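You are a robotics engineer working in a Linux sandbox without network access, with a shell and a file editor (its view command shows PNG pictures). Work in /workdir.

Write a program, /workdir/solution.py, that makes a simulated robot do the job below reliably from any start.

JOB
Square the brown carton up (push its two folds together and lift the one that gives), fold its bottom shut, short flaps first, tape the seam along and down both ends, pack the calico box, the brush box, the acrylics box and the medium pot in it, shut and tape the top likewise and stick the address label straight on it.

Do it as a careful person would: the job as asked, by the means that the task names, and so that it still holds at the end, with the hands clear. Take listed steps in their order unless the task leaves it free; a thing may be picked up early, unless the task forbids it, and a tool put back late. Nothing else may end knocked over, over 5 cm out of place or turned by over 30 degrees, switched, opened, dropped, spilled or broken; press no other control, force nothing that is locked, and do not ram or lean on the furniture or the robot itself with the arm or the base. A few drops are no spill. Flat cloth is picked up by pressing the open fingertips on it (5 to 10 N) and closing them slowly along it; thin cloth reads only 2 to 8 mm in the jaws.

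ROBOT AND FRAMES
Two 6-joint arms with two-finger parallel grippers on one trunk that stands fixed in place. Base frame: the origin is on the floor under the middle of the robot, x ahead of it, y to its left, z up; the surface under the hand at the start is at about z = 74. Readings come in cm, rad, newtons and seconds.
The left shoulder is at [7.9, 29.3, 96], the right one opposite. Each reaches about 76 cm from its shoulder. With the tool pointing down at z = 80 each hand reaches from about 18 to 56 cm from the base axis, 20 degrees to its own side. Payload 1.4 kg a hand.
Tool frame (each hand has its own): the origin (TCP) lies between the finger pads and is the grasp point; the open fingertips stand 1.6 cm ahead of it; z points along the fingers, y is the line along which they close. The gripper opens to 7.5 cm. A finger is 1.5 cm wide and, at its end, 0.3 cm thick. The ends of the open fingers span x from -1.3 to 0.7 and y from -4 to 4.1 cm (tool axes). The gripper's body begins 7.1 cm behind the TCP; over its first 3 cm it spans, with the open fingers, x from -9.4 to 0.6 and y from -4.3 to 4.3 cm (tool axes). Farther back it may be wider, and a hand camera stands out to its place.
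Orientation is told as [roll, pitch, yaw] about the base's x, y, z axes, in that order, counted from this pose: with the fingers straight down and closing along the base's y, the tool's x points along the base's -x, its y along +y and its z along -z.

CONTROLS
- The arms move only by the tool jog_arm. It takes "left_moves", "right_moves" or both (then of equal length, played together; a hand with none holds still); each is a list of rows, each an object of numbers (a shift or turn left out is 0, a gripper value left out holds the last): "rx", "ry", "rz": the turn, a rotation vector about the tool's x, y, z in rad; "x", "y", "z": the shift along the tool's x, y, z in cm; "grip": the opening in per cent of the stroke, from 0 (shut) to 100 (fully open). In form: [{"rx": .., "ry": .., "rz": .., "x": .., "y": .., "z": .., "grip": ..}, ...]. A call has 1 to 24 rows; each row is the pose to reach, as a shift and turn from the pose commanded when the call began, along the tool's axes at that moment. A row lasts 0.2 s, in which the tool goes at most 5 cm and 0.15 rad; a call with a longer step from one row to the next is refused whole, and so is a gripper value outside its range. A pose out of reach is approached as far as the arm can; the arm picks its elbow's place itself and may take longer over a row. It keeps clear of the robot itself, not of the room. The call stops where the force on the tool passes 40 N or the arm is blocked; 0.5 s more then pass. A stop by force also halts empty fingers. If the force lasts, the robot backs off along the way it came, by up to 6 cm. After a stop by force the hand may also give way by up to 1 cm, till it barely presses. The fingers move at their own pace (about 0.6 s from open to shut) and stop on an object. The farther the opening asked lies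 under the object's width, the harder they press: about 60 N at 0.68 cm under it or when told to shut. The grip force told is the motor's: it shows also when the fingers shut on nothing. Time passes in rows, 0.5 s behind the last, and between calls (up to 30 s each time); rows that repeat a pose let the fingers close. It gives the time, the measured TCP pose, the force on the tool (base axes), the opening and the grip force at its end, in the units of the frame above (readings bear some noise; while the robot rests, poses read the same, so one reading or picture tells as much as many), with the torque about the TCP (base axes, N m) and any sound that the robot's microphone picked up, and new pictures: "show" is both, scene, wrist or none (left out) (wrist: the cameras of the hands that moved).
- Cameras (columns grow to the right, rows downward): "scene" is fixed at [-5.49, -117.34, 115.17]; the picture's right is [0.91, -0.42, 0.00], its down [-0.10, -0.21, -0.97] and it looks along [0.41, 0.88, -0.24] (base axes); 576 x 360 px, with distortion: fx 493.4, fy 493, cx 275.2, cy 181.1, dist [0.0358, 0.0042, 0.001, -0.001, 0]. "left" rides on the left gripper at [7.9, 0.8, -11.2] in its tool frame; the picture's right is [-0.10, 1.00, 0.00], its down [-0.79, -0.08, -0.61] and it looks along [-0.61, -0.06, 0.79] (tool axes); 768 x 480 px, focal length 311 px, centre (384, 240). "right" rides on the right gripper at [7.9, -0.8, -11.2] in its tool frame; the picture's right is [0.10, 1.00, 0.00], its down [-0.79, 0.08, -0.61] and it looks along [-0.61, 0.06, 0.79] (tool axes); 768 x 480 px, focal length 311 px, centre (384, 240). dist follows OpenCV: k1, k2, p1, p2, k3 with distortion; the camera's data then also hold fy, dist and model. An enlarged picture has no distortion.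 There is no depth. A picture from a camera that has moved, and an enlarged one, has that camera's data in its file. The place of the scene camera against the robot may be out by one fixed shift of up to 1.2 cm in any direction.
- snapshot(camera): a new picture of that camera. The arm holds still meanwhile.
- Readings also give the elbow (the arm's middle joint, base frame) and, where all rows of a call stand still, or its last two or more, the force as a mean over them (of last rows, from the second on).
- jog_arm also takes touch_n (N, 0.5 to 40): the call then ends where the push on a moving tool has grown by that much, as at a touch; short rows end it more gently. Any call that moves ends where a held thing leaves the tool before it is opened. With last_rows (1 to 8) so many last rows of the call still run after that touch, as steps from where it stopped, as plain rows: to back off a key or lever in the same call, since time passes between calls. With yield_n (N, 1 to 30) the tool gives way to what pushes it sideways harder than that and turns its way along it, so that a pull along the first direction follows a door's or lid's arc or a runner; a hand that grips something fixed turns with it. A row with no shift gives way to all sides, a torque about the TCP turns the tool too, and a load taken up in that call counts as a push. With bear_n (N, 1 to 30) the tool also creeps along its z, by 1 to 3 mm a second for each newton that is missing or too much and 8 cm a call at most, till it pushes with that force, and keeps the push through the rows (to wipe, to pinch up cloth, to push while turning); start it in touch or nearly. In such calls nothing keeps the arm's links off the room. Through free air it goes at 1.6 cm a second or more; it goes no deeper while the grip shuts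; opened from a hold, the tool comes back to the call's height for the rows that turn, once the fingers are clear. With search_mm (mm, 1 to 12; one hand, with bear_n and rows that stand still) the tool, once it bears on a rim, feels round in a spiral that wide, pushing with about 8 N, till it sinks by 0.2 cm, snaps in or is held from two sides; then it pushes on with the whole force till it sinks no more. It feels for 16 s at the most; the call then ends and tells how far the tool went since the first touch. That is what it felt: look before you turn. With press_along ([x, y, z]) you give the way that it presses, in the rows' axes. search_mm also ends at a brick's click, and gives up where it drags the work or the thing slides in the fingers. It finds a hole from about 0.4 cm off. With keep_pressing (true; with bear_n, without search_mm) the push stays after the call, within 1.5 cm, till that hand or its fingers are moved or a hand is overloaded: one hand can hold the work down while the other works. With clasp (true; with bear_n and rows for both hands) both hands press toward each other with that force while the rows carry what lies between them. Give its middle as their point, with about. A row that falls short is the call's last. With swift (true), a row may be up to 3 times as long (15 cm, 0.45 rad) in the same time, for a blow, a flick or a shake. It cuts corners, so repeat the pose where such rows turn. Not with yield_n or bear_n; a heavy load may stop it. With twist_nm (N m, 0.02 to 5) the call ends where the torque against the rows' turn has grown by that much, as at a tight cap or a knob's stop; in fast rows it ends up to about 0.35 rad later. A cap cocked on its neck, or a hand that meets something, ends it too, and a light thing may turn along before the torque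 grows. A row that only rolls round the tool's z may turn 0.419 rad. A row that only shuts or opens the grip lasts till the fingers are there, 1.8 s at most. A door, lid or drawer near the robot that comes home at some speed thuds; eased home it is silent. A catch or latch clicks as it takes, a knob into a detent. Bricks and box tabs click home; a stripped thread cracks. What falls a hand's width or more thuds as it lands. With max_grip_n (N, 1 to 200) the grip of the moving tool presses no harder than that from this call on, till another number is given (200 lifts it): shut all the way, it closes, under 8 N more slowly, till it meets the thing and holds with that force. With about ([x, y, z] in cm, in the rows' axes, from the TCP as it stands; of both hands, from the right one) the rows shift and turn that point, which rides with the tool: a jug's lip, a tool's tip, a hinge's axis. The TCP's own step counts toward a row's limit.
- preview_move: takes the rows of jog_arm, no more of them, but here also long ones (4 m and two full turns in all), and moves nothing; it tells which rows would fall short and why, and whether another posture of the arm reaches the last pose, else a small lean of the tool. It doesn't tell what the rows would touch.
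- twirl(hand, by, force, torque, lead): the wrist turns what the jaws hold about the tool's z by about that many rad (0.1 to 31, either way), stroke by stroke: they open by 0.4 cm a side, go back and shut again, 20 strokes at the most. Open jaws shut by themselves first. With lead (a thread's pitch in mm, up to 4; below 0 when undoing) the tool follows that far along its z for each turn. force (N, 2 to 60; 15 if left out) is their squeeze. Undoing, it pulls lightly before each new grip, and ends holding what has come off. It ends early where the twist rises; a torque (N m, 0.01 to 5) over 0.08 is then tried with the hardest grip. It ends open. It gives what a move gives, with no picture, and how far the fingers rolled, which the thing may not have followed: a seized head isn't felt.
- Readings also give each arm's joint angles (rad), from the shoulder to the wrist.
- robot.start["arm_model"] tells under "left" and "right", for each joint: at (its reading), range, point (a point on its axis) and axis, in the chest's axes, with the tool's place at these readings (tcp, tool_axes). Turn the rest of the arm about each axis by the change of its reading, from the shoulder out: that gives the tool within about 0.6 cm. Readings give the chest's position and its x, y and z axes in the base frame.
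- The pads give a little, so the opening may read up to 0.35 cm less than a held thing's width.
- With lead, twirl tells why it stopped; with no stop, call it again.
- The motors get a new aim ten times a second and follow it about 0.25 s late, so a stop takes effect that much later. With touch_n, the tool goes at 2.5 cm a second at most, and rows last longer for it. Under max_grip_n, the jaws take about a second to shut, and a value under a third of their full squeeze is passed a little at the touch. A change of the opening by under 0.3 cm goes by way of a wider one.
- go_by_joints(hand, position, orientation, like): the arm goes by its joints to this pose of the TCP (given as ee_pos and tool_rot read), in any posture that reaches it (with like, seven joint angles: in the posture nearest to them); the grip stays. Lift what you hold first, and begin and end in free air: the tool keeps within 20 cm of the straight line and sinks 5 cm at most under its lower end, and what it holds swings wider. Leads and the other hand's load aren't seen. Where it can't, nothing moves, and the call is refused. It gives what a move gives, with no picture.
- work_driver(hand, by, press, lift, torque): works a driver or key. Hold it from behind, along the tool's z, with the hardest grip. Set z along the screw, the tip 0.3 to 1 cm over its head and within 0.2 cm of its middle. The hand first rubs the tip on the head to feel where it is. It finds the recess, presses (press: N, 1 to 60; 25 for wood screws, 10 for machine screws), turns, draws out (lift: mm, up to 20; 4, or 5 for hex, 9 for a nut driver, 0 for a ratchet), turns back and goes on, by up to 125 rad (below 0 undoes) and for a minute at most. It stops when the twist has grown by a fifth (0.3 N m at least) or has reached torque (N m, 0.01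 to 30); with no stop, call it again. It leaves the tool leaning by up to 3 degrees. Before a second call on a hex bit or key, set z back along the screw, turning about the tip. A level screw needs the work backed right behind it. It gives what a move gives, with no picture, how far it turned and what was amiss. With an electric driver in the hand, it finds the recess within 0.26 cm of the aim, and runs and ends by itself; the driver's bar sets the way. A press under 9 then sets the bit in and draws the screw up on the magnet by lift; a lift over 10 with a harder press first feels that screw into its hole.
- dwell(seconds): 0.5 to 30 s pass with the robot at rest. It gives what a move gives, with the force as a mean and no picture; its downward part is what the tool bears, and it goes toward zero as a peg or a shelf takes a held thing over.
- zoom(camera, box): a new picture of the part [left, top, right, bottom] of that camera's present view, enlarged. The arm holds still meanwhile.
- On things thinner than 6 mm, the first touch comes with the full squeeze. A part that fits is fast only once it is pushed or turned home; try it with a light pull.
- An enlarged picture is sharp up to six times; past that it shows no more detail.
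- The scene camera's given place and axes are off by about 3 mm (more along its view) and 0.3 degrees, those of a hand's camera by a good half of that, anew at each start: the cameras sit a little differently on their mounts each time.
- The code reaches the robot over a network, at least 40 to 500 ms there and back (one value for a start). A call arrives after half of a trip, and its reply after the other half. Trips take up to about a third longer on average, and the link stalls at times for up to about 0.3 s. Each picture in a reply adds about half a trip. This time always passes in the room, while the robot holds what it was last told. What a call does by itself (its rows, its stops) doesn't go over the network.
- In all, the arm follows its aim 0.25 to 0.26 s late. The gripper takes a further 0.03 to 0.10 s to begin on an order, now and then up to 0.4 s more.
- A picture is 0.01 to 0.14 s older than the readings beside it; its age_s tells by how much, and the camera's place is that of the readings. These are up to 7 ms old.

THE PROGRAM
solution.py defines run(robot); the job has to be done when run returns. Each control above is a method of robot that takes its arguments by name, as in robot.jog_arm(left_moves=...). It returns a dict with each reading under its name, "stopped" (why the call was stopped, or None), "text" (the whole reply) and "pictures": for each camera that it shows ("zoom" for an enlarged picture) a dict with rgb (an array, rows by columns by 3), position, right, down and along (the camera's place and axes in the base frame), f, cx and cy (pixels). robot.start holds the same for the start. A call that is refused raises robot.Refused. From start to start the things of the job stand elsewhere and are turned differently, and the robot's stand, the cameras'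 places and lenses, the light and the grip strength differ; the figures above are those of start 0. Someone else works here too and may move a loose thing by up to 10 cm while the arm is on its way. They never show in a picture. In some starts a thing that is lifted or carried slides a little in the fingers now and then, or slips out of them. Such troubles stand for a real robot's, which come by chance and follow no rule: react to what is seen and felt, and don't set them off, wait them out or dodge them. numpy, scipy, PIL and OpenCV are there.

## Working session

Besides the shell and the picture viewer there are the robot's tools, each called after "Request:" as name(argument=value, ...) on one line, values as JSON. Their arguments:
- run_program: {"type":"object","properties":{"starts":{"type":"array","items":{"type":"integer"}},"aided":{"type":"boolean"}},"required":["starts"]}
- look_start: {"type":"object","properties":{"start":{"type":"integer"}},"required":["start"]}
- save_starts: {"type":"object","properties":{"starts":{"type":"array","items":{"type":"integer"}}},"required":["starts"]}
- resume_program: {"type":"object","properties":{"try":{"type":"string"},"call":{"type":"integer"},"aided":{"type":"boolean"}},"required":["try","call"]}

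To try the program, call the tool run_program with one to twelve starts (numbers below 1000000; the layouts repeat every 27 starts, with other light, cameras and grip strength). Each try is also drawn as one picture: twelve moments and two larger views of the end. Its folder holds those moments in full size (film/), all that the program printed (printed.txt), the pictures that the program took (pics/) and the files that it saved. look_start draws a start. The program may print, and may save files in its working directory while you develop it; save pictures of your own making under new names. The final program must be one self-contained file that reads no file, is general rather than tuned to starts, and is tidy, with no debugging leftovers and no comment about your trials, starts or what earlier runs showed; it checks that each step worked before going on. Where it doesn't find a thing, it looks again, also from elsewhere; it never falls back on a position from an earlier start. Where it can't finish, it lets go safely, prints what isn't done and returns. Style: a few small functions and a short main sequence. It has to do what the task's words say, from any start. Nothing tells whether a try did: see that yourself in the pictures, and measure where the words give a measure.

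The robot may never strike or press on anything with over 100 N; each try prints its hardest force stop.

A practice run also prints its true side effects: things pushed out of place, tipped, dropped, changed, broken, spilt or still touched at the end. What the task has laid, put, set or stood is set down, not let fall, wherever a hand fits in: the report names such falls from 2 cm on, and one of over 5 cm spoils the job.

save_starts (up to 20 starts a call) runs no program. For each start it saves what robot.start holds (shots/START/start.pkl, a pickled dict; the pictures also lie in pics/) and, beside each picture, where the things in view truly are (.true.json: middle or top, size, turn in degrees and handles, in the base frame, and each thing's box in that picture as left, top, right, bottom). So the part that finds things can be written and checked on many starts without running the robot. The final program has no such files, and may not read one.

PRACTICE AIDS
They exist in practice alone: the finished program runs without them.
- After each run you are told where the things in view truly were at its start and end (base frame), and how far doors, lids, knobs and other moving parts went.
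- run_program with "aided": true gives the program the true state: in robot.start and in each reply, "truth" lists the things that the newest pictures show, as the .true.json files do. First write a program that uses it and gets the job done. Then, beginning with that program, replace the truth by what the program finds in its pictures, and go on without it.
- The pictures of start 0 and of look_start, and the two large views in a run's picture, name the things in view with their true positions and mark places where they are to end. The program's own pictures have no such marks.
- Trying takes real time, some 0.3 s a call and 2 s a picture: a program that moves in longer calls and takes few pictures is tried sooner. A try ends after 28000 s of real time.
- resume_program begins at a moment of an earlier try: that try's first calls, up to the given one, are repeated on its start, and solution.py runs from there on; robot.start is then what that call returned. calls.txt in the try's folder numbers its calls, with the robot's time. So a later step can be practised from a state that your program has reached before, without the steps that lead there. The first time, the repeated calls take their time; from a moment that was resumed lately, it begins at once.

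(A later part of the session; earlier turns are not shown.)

```bash
cd /workdir && wc -l src/*.py && cat src/a_core.py
```

```text
   435 src/a_core.py
   163 src/b_calib.py
    20 src/c_survey.py
   144 src/d_see.py
   182 src/e_things.py
   185 src/f_bench.py
   250 src/g_square.py
   330 src/h_close.py
   137 src/i_pack.py
    39 src/j_main.py
   136 src/z_dev.py
  2021 total
import contextlib
import copy
import itertools
import re

import cv2
import numpy as np
from scipy import sparse
from scipy.optimize import least_squares
from scipy.sparse.csgraph import connected_components
from scipy.spatial.transform import Rotation

HANDS = ('left', 'right')
TABLE = 74.0

# ---------------------------------------------------------------- geometry


def turn(axis, degrees):
    """The pose that turns about x, y or z."""
    i, j = {'x': (1, 2), 'y': (2, 0), 'z': (0, 1)}[axis]
    c, s = np.cos(np.radians(degrees)), np.sin(np.radians(degrees))
    T = np.eye(4)
    T[i, i], T[i, j], T[j, i], T[j, j] = c, -s, s, c
    return T


def shift(x=0.0, y=0.0, z=0.0):
    T = np.eye(4)
    T[:3, 3] = x, y, z
    return T


def pose(position, R):
    T = shift(*position)
    T[:3, :3] = R
    return T


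def inv(T):
    return pose(-T[:3, :3].T @ T[:3, 3], T[:3, :3].T)


def apply(T, points):
    return np.asarray(points, float) @ T[:3, :3].T + T[:3, 3]


def unit(v):
    return np.asarray(v, float) / np.linalg.norm(v, axis=-1, keepdims=True)


def rotvec(R):
    return Rotation.from_matrix(R[:3, :3]).as_rotvec()


def matrix(vector):
    return cv2.Rodrigues(np.asarray(vector, float))[0]


def blend(A, B, s):
    return pose(A[:3, 3] * (1 - s) + B[:3, 3] * s, matrix(s * rotvec(B @ inv(A))) @ A[:3, :3])


def gap(A, B):
    """Distance (cm) and angle (degrees) between two poses."""
    cosine = (np.trace(A[:3, :3].T @ B[:3, :3]) - 1) / 2
    return np.linalg.norm(A[:3, 3] - B[:3, 3]), np.degrees(np.arccos(np.clip(cosine, -1, 1)))


def close(A, B, distance, angle):
    return np.all(np.less(gap(A, B), (distance, angle)))


def wrap(degrees, period=360.0):
    return (degrees + period / 2) % period - period / 2


def heading(v):
    return np.degrees(np.arctan2(v[1], v[0]))


def toward(bearing, dip):
    return (turn('z', bearing) @ turn('y', dip))[:3, 0]


def on_table(x, y, bearing):
    return shift(x, y, TABLE) @ turn('z', bearing)


def lattice(*axes):
    return np.stack(np.meshgrid(*axes, indexing='ij'), -1).reshape(-1, len(axes)).astype(float)


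# ---------------------------------------------------------------- the arms

LIMITS = np.array([[-2.583, 3.019], [-1.536, 2.059], [0.56, 3.054],
                   [-1.536, 1.536], [0.035, 3.107], [-2.059, 2.059]])
FRICTION = np.radians([0.35, 1.1, 0.96, 0.83, 0.72, 0.62])  # how far each motor trails its aim
PLAY = np.radians([0.36, 0.1, 0.06, 0.38, 0.36, 0.87])      # how far each link can trail its motor
LEAD = FRICTION + PLAY * np.tanh(FRICTION / 0.01)
STIFFNESS = np.array([8000, 8000, 8000, 1000, 1000, 1000])  # N cm per rad
TIP = np.array([-0.3, 0.0, 1.6])
EDGE = np.array([0.55, 0.0, 1.6])                           # the end of the fingers' straight edge
DOWN = turn('y', 180)
FREE = np.zeros(3)
UP = np.array([0.0, 0.0, 1.0])
PARK = {'left': [-0.3, -0.5, 1.85, 1.2, 1.57, 0], 'right': [-0.45, -0.35, 1.85, 1.2, 1.57, 0]}


def hull(width):
    """Points on the outside of a hand with its jaws so far open."""
    finger = [[x, width / 2 + y, z] for back, y, z in ((-1, 0.3, 1.6), (-2.9, 0.8, -2), (-6, 1.4, -4.5), (-9.4, 2.1, -7))
              for x in (back, back / 2, 0.6)]
    return np.r_[finger, np.multiply(finger, [1, -1, 1]), lattice((-9.4, -4.4, 0.6), (-4.4, 0, 4.4), (-7.1, -10)),
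                 lattice((5, 9.6), (-1.9, 1.9), (-10.4, -12.9)), lattice((-8, -1), (-3.5, 3.5), (-14, -19))]


class Unfinished(Exception):
    """A step of the job has not worked."""


def require(condition, trouble):
    if not condition:
        raise Unfinished(trouble)


class Arm:
    """One arm's kinematics and what is known of its state."""

    def __init__(self, hand, start):
        self.hand, self.side = hand, 1 if hand == 'right' else -1
        self.base = np.array([6.0, -30.0 * self.side, 96.0])
        self.offset, self.drift = np.zeros(6), np.zeros(3)
        self.hold(None)
        self.read(start)
        self.sent, self.astray = self.motors, False
        self.relax()
        view = start['pictures'][hand]
        axes = Rotation.from_matrix(np.array([view['right'], view['down'], view['along']]).T)
        self.camera = inv(self.fk(self.motors)) @ pose(view['position'], axes.as_matrix())
        self.grey = np.median(view['rgb'][380:450, 250:500], axis=(0, 1))   # the gripper's own colour

    def read(self, reply):
        self.motors = np.delete(reply[self.hand + '_joint angles'], 2)
        self.width = reply[self.hand + '_gripper_width']
        self.force = np.array(reply[self.hand + '_wrist_force'])

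    def hold(self, thing, grasp=None):
        self.load, self.grasp, self.tip = thing, grasp, TIP

    def check_load(self):
        thing = self.load
        if thing and np.abs(self.width - thing.size[1:] + 0.1).min() > 0.6:
            thing.values = np.r_[(self.pose @ inv(self.grasp))[:2, 3], thing.values[2]]
            self.hold(None)
            raise Unfinished(f'the {thing.name} is not in the fingers')

    def relax(self):
        """Aim at where the arm is."""
        self.aim, self.goal = self.motors, self.joints
        self.lead, self.bias, self.give = np.zeros((3, 6))
        self.push = np.zeros(3)

    def row(self, aim, width):
        step = inv(self.fk(self.sent)) @ self.fk(aim)
        row = dict(zip(('x', 'y', 'z', 'rx', 'ry', 'rz'), map(float, np.r_[step[:3, 3], rotvec(step)])))
        return row if width is None else dict(row, grip=float(np.clip(width / 0.075, 0, 100)))

    @property
    def joints(self):
        """The true joint angles: the motors', their zero errors and the gears' play."""
        return self.motors + self.offset + PLAY * np.tanh((self.motors - self.sent) / 0.01)

    @property
    def pose(self):
        return self.fk(self.joints)

    @property
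    def lag(self):
        return gap(self.pose, self.fk(self.goal))[0]

    def bracing(self, way, share=0.6):
        """Stages in which the hand stays and meets a share of the other hand's sideways push along a way."""
        return [(self.fk(self.goal), self.push * UP - [share, share, 0] * push) for _, push in way]

    def chain(self, q):
        """The tool's pose, and a point on and the direction of each joint's axis."""
        d, s = np.degrees(q), self.side
        links = [shift(*self.base + self.drift) @ turn('z', s * d[0]), shift(2) @ turn('y', d[1]),
                 shift(z=26.4) @ turn('y', d[2]), shift(-6, 0, 24.5) @ turn('y', d[3]),
                 shift(z=7.4) @ turn('x', s * (d[4] - 90)), turn('z', s * d[5])]
        frames = np.array(list(itertools.accumulate(links, np.matmul)))
        axes = frames[range(6), :3, [2, 1, 1, 1, 0, 2]] * np.array([s, 1, 1, 1, s, s])[:, None]
        return frames[5] @ shift(4.4, 0, 16.63), frames[:, :3, 3], axes

    def fk(self, q):
        return self.chain(q)[0]

    def ik(self, T):
        """Joint angles for a pose, and the room (rad) left to the nearest limit."""
        wrist = apply(T, [-4.4, 0, -16.63]) - self.base - self.drift
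        yaw = np.arctan2(wrist[1], wrist[0])
        R = (turn('z', -np.degrees(yaw)) @ T)[:3, :3]
        pitch = np.arctan2(R[0, 2], R[2, 2]) % (2 * np.pi)
        bend = -np.arcsin(np.clip(R[1, 2], -1, 1))
        roll = np.arctan2(R[1, 0], R[1, 1])
        r = np.hypot(*wrist[:2]) - 2 - 7.4 * np.sin(pitch)
        z = wrist[2] - 7.4 * np.cos(pitch)
        upper, fore, crook = 26.4, np.hypot(24.5, 6), np.arctan2(6, 24.5)
        cosine = (r * r + z * z - upper ** 2 - fore ** 2) / (2 * upper * fore)
        elbow = np.arccos(np.clip(cosine, -1, 1))
        lift = np.arctan2(r, z) - np.arctan2(fore * np.sin(elbow), upper + fore * np.cos(elbow))
        q = np.array([self.side * yaw, lift, elbow + crook, pitch - lift - elbow - crook,
                      np.pi / 2 + self.side * bend, self.side * roll])
        motors = q - self.offset
        room = min(np.min(motors - LIMITS[:, 0]), np.min(LIMITS[:, 1] - motors))
        return q, room - 3 * max(cosine - 1, 0)

    def outline(self, T, width):
        """Points on the outside of the hand, its wrist motor and the forearm at a pose."""
        _, points, axes = self.chain(self.ik(T)[0])
        spine = np.r_[[points[4] - 6.5 * self.side * axes[4]], np.linspace(points[2], points[3], 5)]
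        return np.r_[apply(T, hull(width)), np.concatenate(spine[:, None] + lattice(*[(-3, 3)] * 3))]

    def body_room(self, T):
        """How far the arm keeps from the trunk and the beam under the shoulders, truly and as its motors read."""
        x, y, z = np.r_[self.outline(T, 7.5), self.outline(self.fk(self.ik(T)[0] - self.offset), 7.5) - self.drift].T
        return min(np.hypot(x, y).min() - 7, np.hypot(np.maximum(x - 11, 0), np.maximum(z - 90, 0)).min())

    def extent(self):
        """Points on the outside of the hand and of its load, in the tool's frame."""
        return np.r_[hull(self.width), apply(inv(self.grasp), self.load.foot())] if self.load else hull(self.width)

    def vantage(self, target, distance, slope=85, bearing=None):
        """The posture in which the camera sees a point from a distance, as near to that slope as it can."""
        facing = shift(*target) @ turn('z', heading(target - self.base) if bearing is None else bearing)
        sight = self.camera @ turn('x', 15) @ turn('z', -90) @ shift(z=distance)
        options = []
        for dip, roll in itertools.product(range(20, 95, 5), (0, 45, -45, 90, -90)):
            T = facing @ turn('y', 90 + dip) @ turn('z', roll) @ inv(sight)
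            q, room = self.ik(T)
            options.append((300 * min(room, 0.08) + 10 * min(self.body_room(T), 6) - abs(dip - slope), q))
        return max(options, key=lambda option: option[0])[1]

    def within_reach(self, T, room=0.05):
        """A pose, turned outward about the tip as far as the reach demands."""
        tip = apply(T, self.tip)
        axis = unit(np.cross(T[:3, 2], tip - self.base))
        leans = [0] if self.ik(T)[1] > room else np.arange(0, 0.9, 0.025)
        options = {lean: pose(tip, matrix(lean * axis)) @ shift(*-tip) @ T for lean in leans}
        return options[max(leans, key=lambda lean: min(self.ik(options[lean])[1], room) - 0.5 * lean)]

    def posture(self, end):
        """The joint angles nearest to a pose, or to other joint angles, within the limits."""
        return np.clip(self.ik(self.within_reach(end))[0] if np.ndim(end) == 2 else end, *LIMITS.T + self.offset)

    def route(self, end, over):
        """Postures that take the hand and its load up to a height over the table, across and down to an end."""
        def raised(q, share=1.0):
            T, rise = self.fk(q), 0
            for _ in range(2):
                rise += max(TABLE + over - apply(self.fk(self.posture(shift(z=rise) @ T)), extent)[:, 2].min(), 0)
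            return self.posture(shift(z=share * rise) @ T) if share * rise > 0 else q
        end, shares, extent = self.posture(end), (0, 0.2, 0.4, 0.7), self.extent()
        return np.array([raised(self.goal, s) for s in shares] + [raised(q) for q in np.linspace(self.goal, end, 7)]
                        + [raised(end, s) for s in shares[::-1]])

    def stages(self, way):
        """The (pose, push) pairs of a way, from the present goal on."""
        stages = [(self.fk(self.goal), self.push)]
        for stage in way if isinstance(way, list) else [way]:
            T, push = stage if isinstance(stage, tuple) else (stage, stages[-1][1])
            stages.append((T, np.array(push, float)))
        return stages

    def aim_for(self, q, push):
        """The motors' aim that takes the joints on to q against their friction."""
        self.push = push
        give = self.strain(q)
        self.lead = np.clip(self.lead + 4 * (q - self.goal) + give - self.give, -LEAD, LEAD)
        self.goal, self.give = q, give
        aim = q - self.offset + self.lead + self.bias + give
        return np.clip(aim, LIMITS[:, 0] + 0.01, LIMITS[:, 1] - 0.01)

    def strain(self, q):
        """How far the soft joints give under the load and under the push that the tip is to exert."""
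        T, points, axes = self.chain(q)
        torques = np.cross(axes, apply(T, self.tip) - points) @ self.push
        if self.load:
            middle = apply(T @ inv(self.grasp), self.load.solids[-1].mean(0))
            torques += np.cross(axes, middle - points)[:, 2] * self.load.weight
        return torques / STIFFNESS

    def felt(self):
        """The push that the tip exerts, told by how far the joints are off their aims."""
        T, points, axes = self.chain(self.joints)
        give = np.cross(axes, apply(T, self.tip) - points) / STIFFNESS[:, None]
        extra = self.sent - self.motors - self.strain(self.joints) - self.lead * FRICTION / LEAD
        return self.push + np.linalg.lstsq(give / FRICTION[:, None], extra / FRICTION, rcond=None)[0]


class Rig:
    """Moves the hands along paths of true poses and takes pictures."""

    def __init__(self, robot):
        self.robot = robot
        self.arms = {hand: Arm(hand, robot.start) for hand in HANDS}
        self.left, self.right = self.arms['left'], self.arms['right']
        self.reply = robot.start

    def free_arms(self):
        return [arm for arm in self.arms.values() if not (arm.load or arm.push.any())]

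    def play(self, aims, grips=None, **options):
        """Run rows of motor aims, with jaw widths spread over them."""
        count = max(map(len, aims.values()))
        rows = [{hand: [aims[hand][i] if hand in aims else arm.aim, None] for hand, arm in self.arms.items()}
                for i in range(count)]
        for hand, widths in (grips or {}).items():
            widths = np.atleast_1d(widths)
            for row, s in zip(rows, np.linspace(0, 1, count)):
                row[hand][1] = np.interp(s, np.linspace(0, 1, len(widths)), widths)
        for hand, arm in self.arms.items():
            arm.aim = rows[-1][hand][0]
        interruptions = 0
        while rows:
            rows = self.subdivide(self.subdivide(rows))
            hands = [hand for hand, arm in self.arms.items() if hand in aims or np.any(arm.sent != arm.aim)]
            stopped = self.send(rows[:24], hands, **options)
            done = re.search(r'row (\d+)', stopped)
            rows = rows[min(int(done[1]) if done else 24, len(rows)) - ('left the tool' in stopped):]
            interruptions += bool(stopped)
            strained = 'blocked' in stopped and (len(self.free_arms()) < 2 or 'blocked (' not in stopped)
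            require(interruptions < 10 and (strained or re.search('^$|left the tool|out of reach', stopped)), stopped)

    def send(self, rows, hands, **options):
        """Run rows in one call; tells what cut them short, if anything did."""
        moves = {hand + '_moves': [self.arms[hand].row(*row[hand]) for row in rows] for hand in hands}
        self.reply = self.robot.jog_arm(**moves, **options)
        stopped, short = self.reply['stopped'], re.findall('out of reach.*', self.reply['text'])
        for hand, arm in self.arms.items():
            arm.read(self.reply)
            arm.sent = arm.motors if stopped else rows[-1][hand][0]
            arm.astray = not stopped and (arm.astray or short and hand in hands)
            if arm.astray:
                self.anchor(arm)
        for arm in self.arms.values():
            arm.check_load()
        return stopped or ' '.join(short)

    def anchor(self, arm):
        """Rows that fall short leave the commanded pose unknown: make it the measured one."""
        arm.sent = arm.motors + arm.give + arm.lead / 2
        position, orientation, like = (self.reply[arm.hand + key] for key in ('_ee_pos', '_tool_rot', '_joint angles'))
        with contextlib.suppress(self.robot.Refused):
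            self.robot.go_by_joints(hand=arm.hand, position=position, orientation=orientation, like=like)
            arm.sent, arm.astray = arm.motors, False

    def subdivide(self, rows):
        """Split rows that are longer than the controller allows."""
        short, last = [], {hand: arm.sent for hand, arm in self.arms.items()}
        for row in rows:
            gaps = [gap(arm.fk(last[hand]), arm.fk(row[hand][0])) for hand, arm in self.arms.items()]
            n = int(np.max(np.array(gaps) / [4.6, 7.9])) + 1
            short += [{hand: [q + (last[hand] - q) * i / n, width] for hand, (q, width) in row.items()}
                      for i in reversed(range(n))]
            last = {hand: row[hand][0] for hand in row}
        return short

    def run_joints(self, paths, grips=None, hold=1, **options):
        aims = {hand: [self.arms[hand].aim_for(*step) for step in path] for hand, path in paths.items()}
        self.play({hand: a + a[-1:] * hold for hand, a in aims.items()}, grips, **options)

    def move(self, left=None, right=None, speed=15.0, **options):
        """Straight moves through a stage or a list of stages; two lists run in step.

        A stage is a pose, or a pose and the push that the tip is to exert there."""
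        ways = {hand: self.arms[hand].stages(way) for hand, way in zip(HANDS, (left, right)) if way is not None}
        paths = {hand: [] for hand in ways}
        for k in range(1, max(map(len, ways.values()))):
            legs = {hand: way[k - 1] + way[k] for hand, way in ways.items()}
            sizes = np.array([(*gap(A, B), np.linalg.norm(b - a)) for A, a, B, b in legs.values()])
            n = int(np.max(sizes / [0.2 * speed, min(7.0, 0.8 * speed), 2.1])) + 1
            for (hand, (A, a, B, b)), s in itertools.product(legs.items(), np.arange(1, n + 1) / n):
                paths[hand].append((self.arms[hand].posture(blend(A, B, s)), a + s * (b - a)))
        self.run_joints(paths, **options)

    def swing(self, left=None, right=None, over=0.0, **options):
        """Moves by the joints to poses or joint angles, keeping so high over the table on the way."""
        routes = {hand: self.arms[hand].route(end, over) for hand, end in zip(HANDS, (left, right)) if end is not None}
        steps = {hand: np.abs(np.diff(route, axis=0)).max(1) for hand, route in routes.items()}
        gone = {hand: np.r_[0, np.cumsum(step + np.minimum(step, 0.04))] for hand, step in steps.items()}
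        shares = np.sin(np.linspace(0, np.pi / 2, int(max(g[-1] for g in gone.values()) / 0.22) + 3)[1:]) ** 2
        paths = {hand: np.transpose([np.interp(shares * gone[hand][-1], gone[hand], joint) for joint in route.T])
                 for hand, route in routes.items()}
        for hand in paths:
            self.arms[hand].bias = np.zeros(6)
        self.run_joints({hand: [(q, FREE) for q in path] for hand, path in paths.items()}, **options)

    def settle(self, *hands, within=0.2, tries=3):
        """Correct what friction and load leave between the hands and their goals."""
        for _ in range(tries):
            aims = {}
            for hand in hands:
                arm = self.arms[hand]
                distance, angle = gap(arm.pose, arm.fk(arm.goal))
                if distance > within or angle > 6 * within:
                    miss = arm.goal - arm.joints
                    least = np.where(miss * arm.lead > 0, 0.002, 0.004)
                    miss[(np.abs(miss) < least) | (np.abs(arm.aim[:, None] - LIMITS).min(1) < 0.011)] = 0
                    arm.lead = np.where(miss * arm.lead < 0.8 * np.abs(miss) * LEAD, 0.8 * np.sign(miss) * LEAD, arm.lead)
                    arm.bias = arm.bias + 0.8 * miss
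                    aims[hand] = [arm.aim_for(arm.goal, arm.push)] * 2
            if not aims:
                return
            self.play(aims)

    def grip(self, force=200, **widths):
        self.play({hand: [self.arms[hand].aim] * 2 for hand in widths}, widths, max_grip_n=force)

    def look(self, hand):
        """A picture from a hand's camera, with the other hand masked where it presses on something."""
        view = View(self.robot.snapshot(camera=hand)['pictures'][hand], self.arms.get(hand))
        for arm in self.arms.values():
            if arm.push.any():
                points = hull(arm.width)
                paint(view.free, view.project(apply(arm.pose, points[points[:, 0] < 1])), 0)
        return view


def hand_at(point, along, camera_side, own=TIP):
    """The tool pose with its own point at a point, the fingers along one way and the camera on another side."""
    z = unit(along)
    y = unit(np.cross(z, camera_side))
    return pose(point, np.c_[np.cross(y, z), y, z]) @ shift(*-np.asarray(own))
```

```bash
cd /workdir && cat src/h_close.py
```

```text
# ---------------------------------------------------------------- folding and taping

def on_flap(side, angle, up, along=0.0, out=0.35):
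    """A point by a flap, from the middle of the carton's mouth."""
    hinge = shift(7.5) if side % 2 else shift(11, 0, -0.4)
    return apply(turn('z', 90 * side) @ hinge @ turn('y', -angle), [out, along, up])


def edge_at(point, bearing, dip, back=0.0):
    """The fingers' straight edge on a point, so far back from their tips."""
    return hand_at(point, toward(bearing, dip), -UP, EDGE - back * UP)


def astride(carton, side, angle, x=-7.7, up=4.8, dip=18):
    """The jaws on both faces of a long flap."""
    sign = 2 - side
    return carton.mouth @ shift(y=7.5 * sign) @ turn('x', sign * angle) @ edge_at([x, sign * 0.17, up], 0, dip)


def against(carton, side, angle):
    """The push that folds a flap to an angle; on a long flap it also pins the carton down in the end."""
    force = np.clip((angle - min(carton.flaps[side], 60)) / 5, 0, 4.3) + side % 2 * np.interp(angle, [60, 90], [0, 4.5])
    return force * toward(carton.values[2] + 90 * side + 180, min(angle, 90))


def right_tips(carton, point, dip=63, camera_side=175):
    """The right fingertips at a point by the carton's mouth, the hand leaning across it."""
    return carton.mouth @ hand_at(point, toward(153 - dip, dip), toward(camera_side, 0), EDGE)


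def on_far_flap(carton, angle, dip=63):
    lever = np.interp(angle, [0, 30, 60, 90], [5.8, 6.4, 6.3, 5.3])   # a short one lets the soft wrist slide off
    return right_tips(carton, on_flap(FAR, angle, lever, dip / 17.5, 0.5), dip), against(carton, FAR, angle)


def on_right_flap(carton, angle, out=0.5):
    lever = np.interp(angle, [60, 90], [6.2, 4.9])
    return right_tips(carton, on_flap(RIGHT, angle, lever, 5.5, out), 82, 207), against(carton, RIGHT, angle)


def crease_far_flap(bench):
    """Bend the far short flap in with the right hand, while two left fingers back the carton and keep it square."""
    rig, carton, rest = bench.rig, bench.carton, bench.carton.flaps[FAR]
    back = carton.mouth @ hand_at([-11.35, 2.5, -1], toward(0, 30), -UP)
    bench.travel(back @ shift(z=-3), on_far_flap(carton, rest - 22)[0], jaws=(7.5, 0))
    rig.settle(*HANDS, tries=1)
    rig.move(back, on_far_flap(carton, rest)[0], speed=6, hold=0)
    way = [on_far_flap(carton, angle) for angle in np.linspace(rest, 112, 12)[1:]]
    rig.move(rig.left.bracing(way, 0.9), way, speed=5, hold=3); say('far','l','r')
    require(rig.right.lag < 2.5, 'the far flap is not folded')
    rig.move([(back @ shift(z=-3), FREE)] * 2, lift_off(rig.right, 6), hold=0)
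    carton.flaps[FAR] = 60


def fold_short_flaps(bench):
    """Fold the near flap with the left jaws astride the right long one, the right hand backing; then the far flap."""
    rig, carton = bench.rig, bench.carton
    way = [(carton.mouth @ shift(*on_flap(NEAR, angle, 4.8, 4, 0.6)) @ turn('x', -carton.flaps[RIGHT] / 2)
            @ edge_at([0, -3.25, 0], angle / 10 - 4, 30), against(carton, NEAR, angle))
           for angle in (-25, *range(-5, 96, 10))]
    bench.travel(way[0][0], right_tips(carton, [13.3, -3, -1.5], 75, 190), jaws=(6.5, 0))
    rig.move(way[1], right_tips(carton, [11.5, -3, -1.5], 75, 190), speed=6); say('back','l','r')
    rig.move(way[2:], rig.right.bracing(way[2:], 0.9), speed=6); say('near','l','r')
    require(rig.left.lag < 2.5, 'the near flap is not folded')
    bench.visit(rig.right, on_far_flap(carton, 45, 82)[0], 0)
    rig.move(right=[on_far_flap(carton, angle, 82) for angle in (60, 75, 95)], speed=8); say('both','l','r')


def roll_right_flap(bench):
    """Roll the left hand over the finger that holds the near flap, so that the other one bends the right flap in."""
    rig, carton = bench.rig, bench.carton

    def fork(roll, width, tip=(-6.8, -5.7, 0.2), dip=24, press=4.5):
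        """Upright, the inner fingertip has to keep out of the gap beside the near flap."""
        return carton.mouth @ shift(*tip) @ turn('x', -roll) @ edge_at([0, -width / 2, 0], 0, dip), -press * UP
    rig.move(fork(12, 5.7), speed=7, grips=dict(left=5.7), hold=0); say('fork','l')
    rig.move([fork(*step) for step in np.linspace((16, 5.3), (64, 0.7), 10)], speed=7, grips=dict(left=[5.3, 0.7])); say(f'roll {rig.left.width}','l','r')
    rig.move([fork(64, 2.5, press=1), fork(57, 5, (-6.6, -3.6, 2), 0, 0)], speed=7, grips=dict(left=[1.5, 5]), hold=0); say('tip','l')
    rig.move([fork(30, 5, tip, 14, 0) for tip in ((-7.7, -2.3, 2.7), (-14, -2.3, 2.7), (-14, -2.3, 9))], speed=9, hold=0); say('off','l')
    rig.move(right=lift_off(rig.right, 7), speed=10); say('free')
    carton.flaps[[FAR, NEAR, RIGHT]] = 82, 82, 24


def crease_long_flap(bench, side, press):
    """Bend the long flap in the left jaws so far that it stays half shut, and let go of it."""
    rig, carton = bench.rig, bench.carton
    rig.move([(astride(carton, side, angle), -press * UP) for angle in np.linspace(carton.flaps[side], 78, 14)], speed=8); say('77','l','r')
    rig.move([(astride(carton, side, angle), FREE) for angle in range(70, 39, -5)], speed=8)
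    rig.grip(left=4.5); say('open','l')
    rig.move([astride(carton, side, 40, -14), shift(z=6) @ astride(carton, side, 10, -14)], hold=0); say('off','l')
    carton.flaps[side] = 40


def crease_right_flap(bench):
    """Take the right long flap high up, draw the carton back to its stand by it, and crease it."""
    carton = bench.carton
    require(short_flaps_in(carton), 'the right flap does not stay over the short ones')
    pinch_flap(bench, astride(carton, RIGHT, carton.flaps[RIGHT]))
    carton.values[:3] = bench.stand
    crease_long_flap(bench, RIGHT, 4.5)


def short_flaps_in(carton):
    return np.all(carton.flaps[[FAR, NEAR, RIGHT]] > [65, 65, 17])


def held_shut(bench, arm, flaps):
    """Check that a hand's fingertips rest on the right long flap, and that this lies level."""
    bench.carton.flaps[:] = flaps
    bench.locate(bench.carton, looks=2)
    tip = apply(inv(bench.carton.mouth) @ arm.pose, EDGE); print('   tip',_v(tip))
    require(np.all(np.abs(tip - [0, -3.2, 0.35]) < [10, 3.7, 1]), 'the flaps are not held shut')


def fold_long_flaps(bench):
    """Hold the carton by its left long flap and press the right one shut; then crease the left one."""
    rig, carton, flaps = bench.rig, bench.carton, bench.carton.flaps
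    require(flaps[RIGHT] > 27, 'the right flap springs open again')
    pinch_flap(bench, astride(carton, LEFT, flaps[LEFT]))
    rig.move((astride(carton, LEFT, flaps[LEFT]), -5 * UP), hold=0)
    bench.visit(rig.right, on_right_flap(carton, flaps[RIGHT], 2.2)[0], 0)
    way = [on_right_flap(carton, angle) for angle in np.linspace(flaps[RIGHT], 92, 6)[1:]]
    rig.move(rig.left.bracing(way), way, speed=6); say('first','l','r')
    crease_long_flap(bench, LEFT, 2.5)
    held_shut(bench, rig.right, (90, 40, 90, 90))


def bar_long_flaps(bench):
    """Press the left long flap shut with the left fingers laid across both, and take the right hand off."""
    rig, K = bench.rig, bench.carton.mouth

    def bar(angle, press=0, above=0):
        bearing = np.interp(angle, [35, 80], [-50, -72])
        return K @ edge_at(on_flap(LEFT, angle, 7.5) + above * UP, bearing, 8, 2.4), -press * UP
    bench.travel(bar(33, 0, 3)[0], jaws=(1, None))
    rig.move([bar(33, 0, 1), bar(45)] + [bar(a, 5 + 3 * (a > 70)) for a in range(50, 91, 10)], speed=6); say('90','l','r')
    rig.move(right=lift_off(rig.right, 4))
    held_shut(bench, rig.left, 90)


def swivel_needed(bench, place):
    """By how much the tape gun has to be turned at a place for the right hand to reach its handle."""
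    gun = bench.gun
    for by in sorted(range(-72, 73, 8), key=abs):
        if bench.holds(gun, on_table(*gun.swivelled(place, by)), [bench.rig.right], gun.styles()):
            return by + 15 * np.sign(by)
    raise Unfinished('the tape gun is out of reach')


def swivel_gun(bench, by):
    """Turn the tape gun where it lies, with the fingertips at the end of its handle."""
    rig, gun, side = bench.rig, bench.gun, np.sign(by)

    def peg(share, off, z):
        point = apply(on_table(*gun.swivelled(gun.values, share * by)), [-13, side * off - 1.7, z])
        outward = heading(point - rig.right.base)
        return hand_at(point, toward(outward, 48), toward(outward - 90 * side, 0))
    bench.visit(rig.right, peg(0, 4.8, 7), 0)
    rig.move(right=[peg(0, 4.8, 2), *(peg(s, 2, 2) for s in np.linspace(0, 1, 5)), peg(1, 4.8, 2), peg(1, 4.8, 7)], speed=7)
    gun.values = gun.swivelled(gun.values, by)
    bench.locate(gun)


def ready_gun(bench):
    """Lay the tape gun so that the right hand can take it the way that it tapes; gives that grasp."""
    gun, arm = bench.gun, bench.rig.right
    grasp, kept = gun.grasp(180, 0, 20), [space((-12, 21), (-20, 8), bench.stand)] + bench.others(gun)
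    if arm.ik(bench.locate(gun) @ grasp)[1] < -0.03:
        if by := swivel_needed(bench, gun.values):
            swivel_gun(bench, by)
        places = bench.places(gun, (58, -50, 48), range(-12, 25, 6), kept)
        require(carry(bench, gun, (place for place in places if reaches(arm, on_table(*place) @ grasp))),
                'the tape gun cannot be laid ready')
    return grasp


def take_gun(bench):
    """Take the tape gun for taping, and see how it sits in the hand."""
    gun, arm = bench.gun, bench.rig.right
    for _ in range(3):
        grasp = ready_gun(bench)
        with contextlib.suppress(Unfinished):
            take(bench, gun, arm, grasp)
            arm.hold(gun, inv(gun.pose) @ arm.pose)
            if gun.stays(bench.rig.look('right')):
                return
            let_go(bench.rig, arm, 3)
    raise Unfinished('the tape gun cannot be taken')


def put_gun_back(bench):
    gun, place = bench.gun, bench.gun_place
    if not close(bench.locate(gun), on_table(*place), 2.5, 12):
        if by := swivel_needed(bench, gun.values):
            swivel_gun(bench, by)
        by = swivel_needed(bench, place)
        carry(bench, gun, bench.places(gun, gun.swivelled(place, by), (0, -8, 8), bench.others(gun), 0.5))
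        if by:
            swivel_gun(bench, wrap(place[2] - gun.values[2]))
    require(close(gun.pose, on_table(*place), 4, 22), 'the tape gun is not back in its place')


class Roller:
    """Leads the roller of the held tape gun: x runs along the seam, z is the height over it."""

    def __init__(self, bench):
        self.rig, self.arm, self.grasp = bench.rig, bench.rig.right, bench.rig.right.grasp
        self.K = bench.carton.mouth @ shift(0, 0.3, 0.35)   # the gun's weight bends the wrist aside
        self.arm.tip = apply(inv(self.grasp), Gun.ROLLER)

    @property
    def place(self):
        return apply(inv(self.K) @ self.arm.pose, self.arm.tip)[::2]

    def stage(self, x, z, tilt, push_x=0.0, push_z=0.0):
        away = np.interp(x, [-12.3, -10.5], [8, 0])   # from the left elbow
        T = self.K @ shift(x, 0, z) @ turn('x', 90 + away) @ turn('z', tilt - 90) @ shift(*-Gun.ROLLER)
        return T @ self.grasp, self.K[:3, :3] @ [push_x, 0, push_z]

    def roll(self, *steps, braced=False, speed=3, hold=0):
        """Take the roller through steps; a bracing left hand pushes back."""
        way = [self.stage(*step) for step in steps]
        self.rig.move(self.rig.left.bracing(way) if braced else None, way, speed=speed, hold=hold); say(_v(steps[-1]),'r')
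        return self.place

    def roll_to(self, x, z, tilt, push_x=0.0, push_z=0.0, **options):
        """Bring the roller to a place, making up for the soft arm's lag; pressed on, it does not roll back."""
        aim, pressed = np.array([x, z], float), np.abs([push_x, push_z]) > 1
        ahead = aim - self.place
        for _ in range(4):
            lag = (x, z) - self.roll((*aim, tilt, push_x, push_z), hold=1, **options)
            require(np.abs(lag).max() < 2.2, 'the tape gun ran off the carton')
            lag *= ~pressed & ((lag * ahead > 0) | ~pressed.any())
            if np.abs(lag).max() < 0.5:
                break
            aim += 0.6 * lag
        return self.place

    def up_far_end(self):
        self.roll((17, -5, 10), (14.5, -5, 8), speed=10)
        self.roll((12.6, -5, 5))
        wall = self.roll_to(12.7, -5, 5, -5, braced=True)[0]
        self.roll_to(wall, -0.8, 5, -5, braced=True)
        self.roll((wall, -0.8, 5), (wall, 2.4, 2), braced=True)
        self.K = self.K @ shift(wall - 12.65)

    def along_seam(self):
        self.roll_to(9.6, 2.3, 0)
        x, top = self.roll((9.7, 1, 0), hold=2)
        top = self.roll((x, top, 0, -0.3, -7), hold=2)[1]
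        top = self.roll_to(5.7, top, 10, -0.5, -7)[1]
        self.rig.move(lift_off(self.rig.left, 4) + [self.K @ edge_at([0, 9, 3], -68, 33)])
        for x, tilt in ((-2, 25), (-7.5, 38), (-9.6, 42)):
            top = self.roll_to(x, top, tilt, -0.8, -7.5, speed=4)[1]
        return top

    def brace(self):
        """Pin the carton with the left hand against the roller's push, as hard as the arm allows."""
        T = self.K @ edge_at([1, 4.5, 0], -62, 37)
        self.rig.move([shift(z=2) @ T, T, (T, -8 * UP)], speed=8, hold=0)
        for press in (11.5, 10.5, 9.5, 8.5):
            self.rig.move((T, self.K[:3, :3] @ [-0.24 * press, 0, -press]), speed=8); say('brace','l')
            if not self.rig.reply['stopped']:
                break

    def down_near_end(self, top):
        self.roll((*self.place, 42), (-11.5, top + 0.3, 45), (-13.5, top, 47))
        self.brace()
        self.roll_to(-13.8, -2, 47)
        wall = self.roll((-12.5, -2.2, 47), hold=2)[0]
        wall = self.roll_to(wall, -1.7, 47, 6)[0]
        self.roll_to(wall, -5.6, 47, 6); shot('down',self.K[:3,3],18)
        self.roll((wall, -5.3, 47, 2), (wall - 0.4, -5.3, 28, 2), (wall - 2.4, -5, 28), speed=4)


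def run_tape(bench):
    """Roll the tape up the far end, along the seam and down the near end, and cut it there."""
    rig, arm, roller = bench.rig, bench.rig.right, Roller(bench)
    rig.move(right=lift_off(arm, 6), speed=10)
    clear = arm.posture(shift(z=15) @ arm.fk(arm.goal)) * [1, 1, 1, 1, 1, 0] - [0.2, 0, 0, 0, 0, 0]
    rig.swing(right=clear, hold=0)
    rig.swing(right=roller.stage(24, 4, 10)[0], hold=0)
    with contextlib.suppress(Unfinished):
        roller.up_far_end()
        roller.down_near_end(roller.along_seam())
    x, z = roller.place
    rig.move(lift_off(rig.left, 5), [(arm.pose, FREE), roller.stage(1.08 * x, 6, 20 - 0.7 * x)], speed=10)
    bench.travel(PARK['left'])
    roller.roll((16, 6, 25), (24, 4, 10), speed=18)
    rig.swing(right=clear, hold=0)
    rig.swing(right=shift(z=6) @ bench.gun.pose @ roller.grasp, over=19.5, hold=0)
    require(arm.load, 'the tape gun slipped out of the fingers')


def taped(bench):
    """Look at the seam and at both ends; tells whether all marks on them are under tape."""
    rig, carton = bench.rig, bench.carton
    bench.locate(carton)
    K, above = carton.mouth, bench.view
    far, near = (bench.look_at(arm, apply(K, [x, 0, -3]), distance, 40, carton.values[2] + bearing)
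                 for arm, x, distance, bearing in ((rig.right, 17, 28, 115), (rig.left, -11, 35, -8)))
    seam = [max(tape_contrast(view, K, x) for view in (above, near)) for x in np.linspace(-9.8, 9.4, 12)]
    shaded, lit = ([tape_contrast(view, K, x, z) for z in (-1.7, -3.2, -4.7)] for view, x in ((far, 11.35), (near, -11.35)))
    print('tape',_v(np.array(seam+shaded+lit)*100,0)); far.info = near.info = 'carton', carton.values.copy(), carton.stance, True; keep('end',far); keep('endl',near)
    return min(seam + lit) > 0.15 and min(shaded) > 0.05 or G.get('dry')


def close_carton(bench, stance):
    """Stand the carton with an open end up, fold that shut and tape it."""
    carton = bench.carton
    stand_carton(bench, stance)
    ready_gun(bench); checkpoint(f'stand{stance}')
    if carton.flaps[FAR] < 50:
        crease_far_flap(bench)
    if not short_flaps_in(carton):
        fold_short_flaps(bench)
        roll_right_flap(bench)
        bench.locate(carton, carton.forms()[2:3])
    if carton.flaps[RIGHT] < 34:
        crease_right_flap(bench)
        bench.locate(carton)
    if carton.flaps[LEFT] < 70:
        fold_long_flaps(bench)
    bar_long_flaps(bench); checkpoint(f'fold{stance}')
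    take_gun(bench)
    run_tape(bench)
    put_down(bench, bench.rig.right, bench.gun.values)
    require(taped(bench), 'the tape does not cover the seam and both ends')
```

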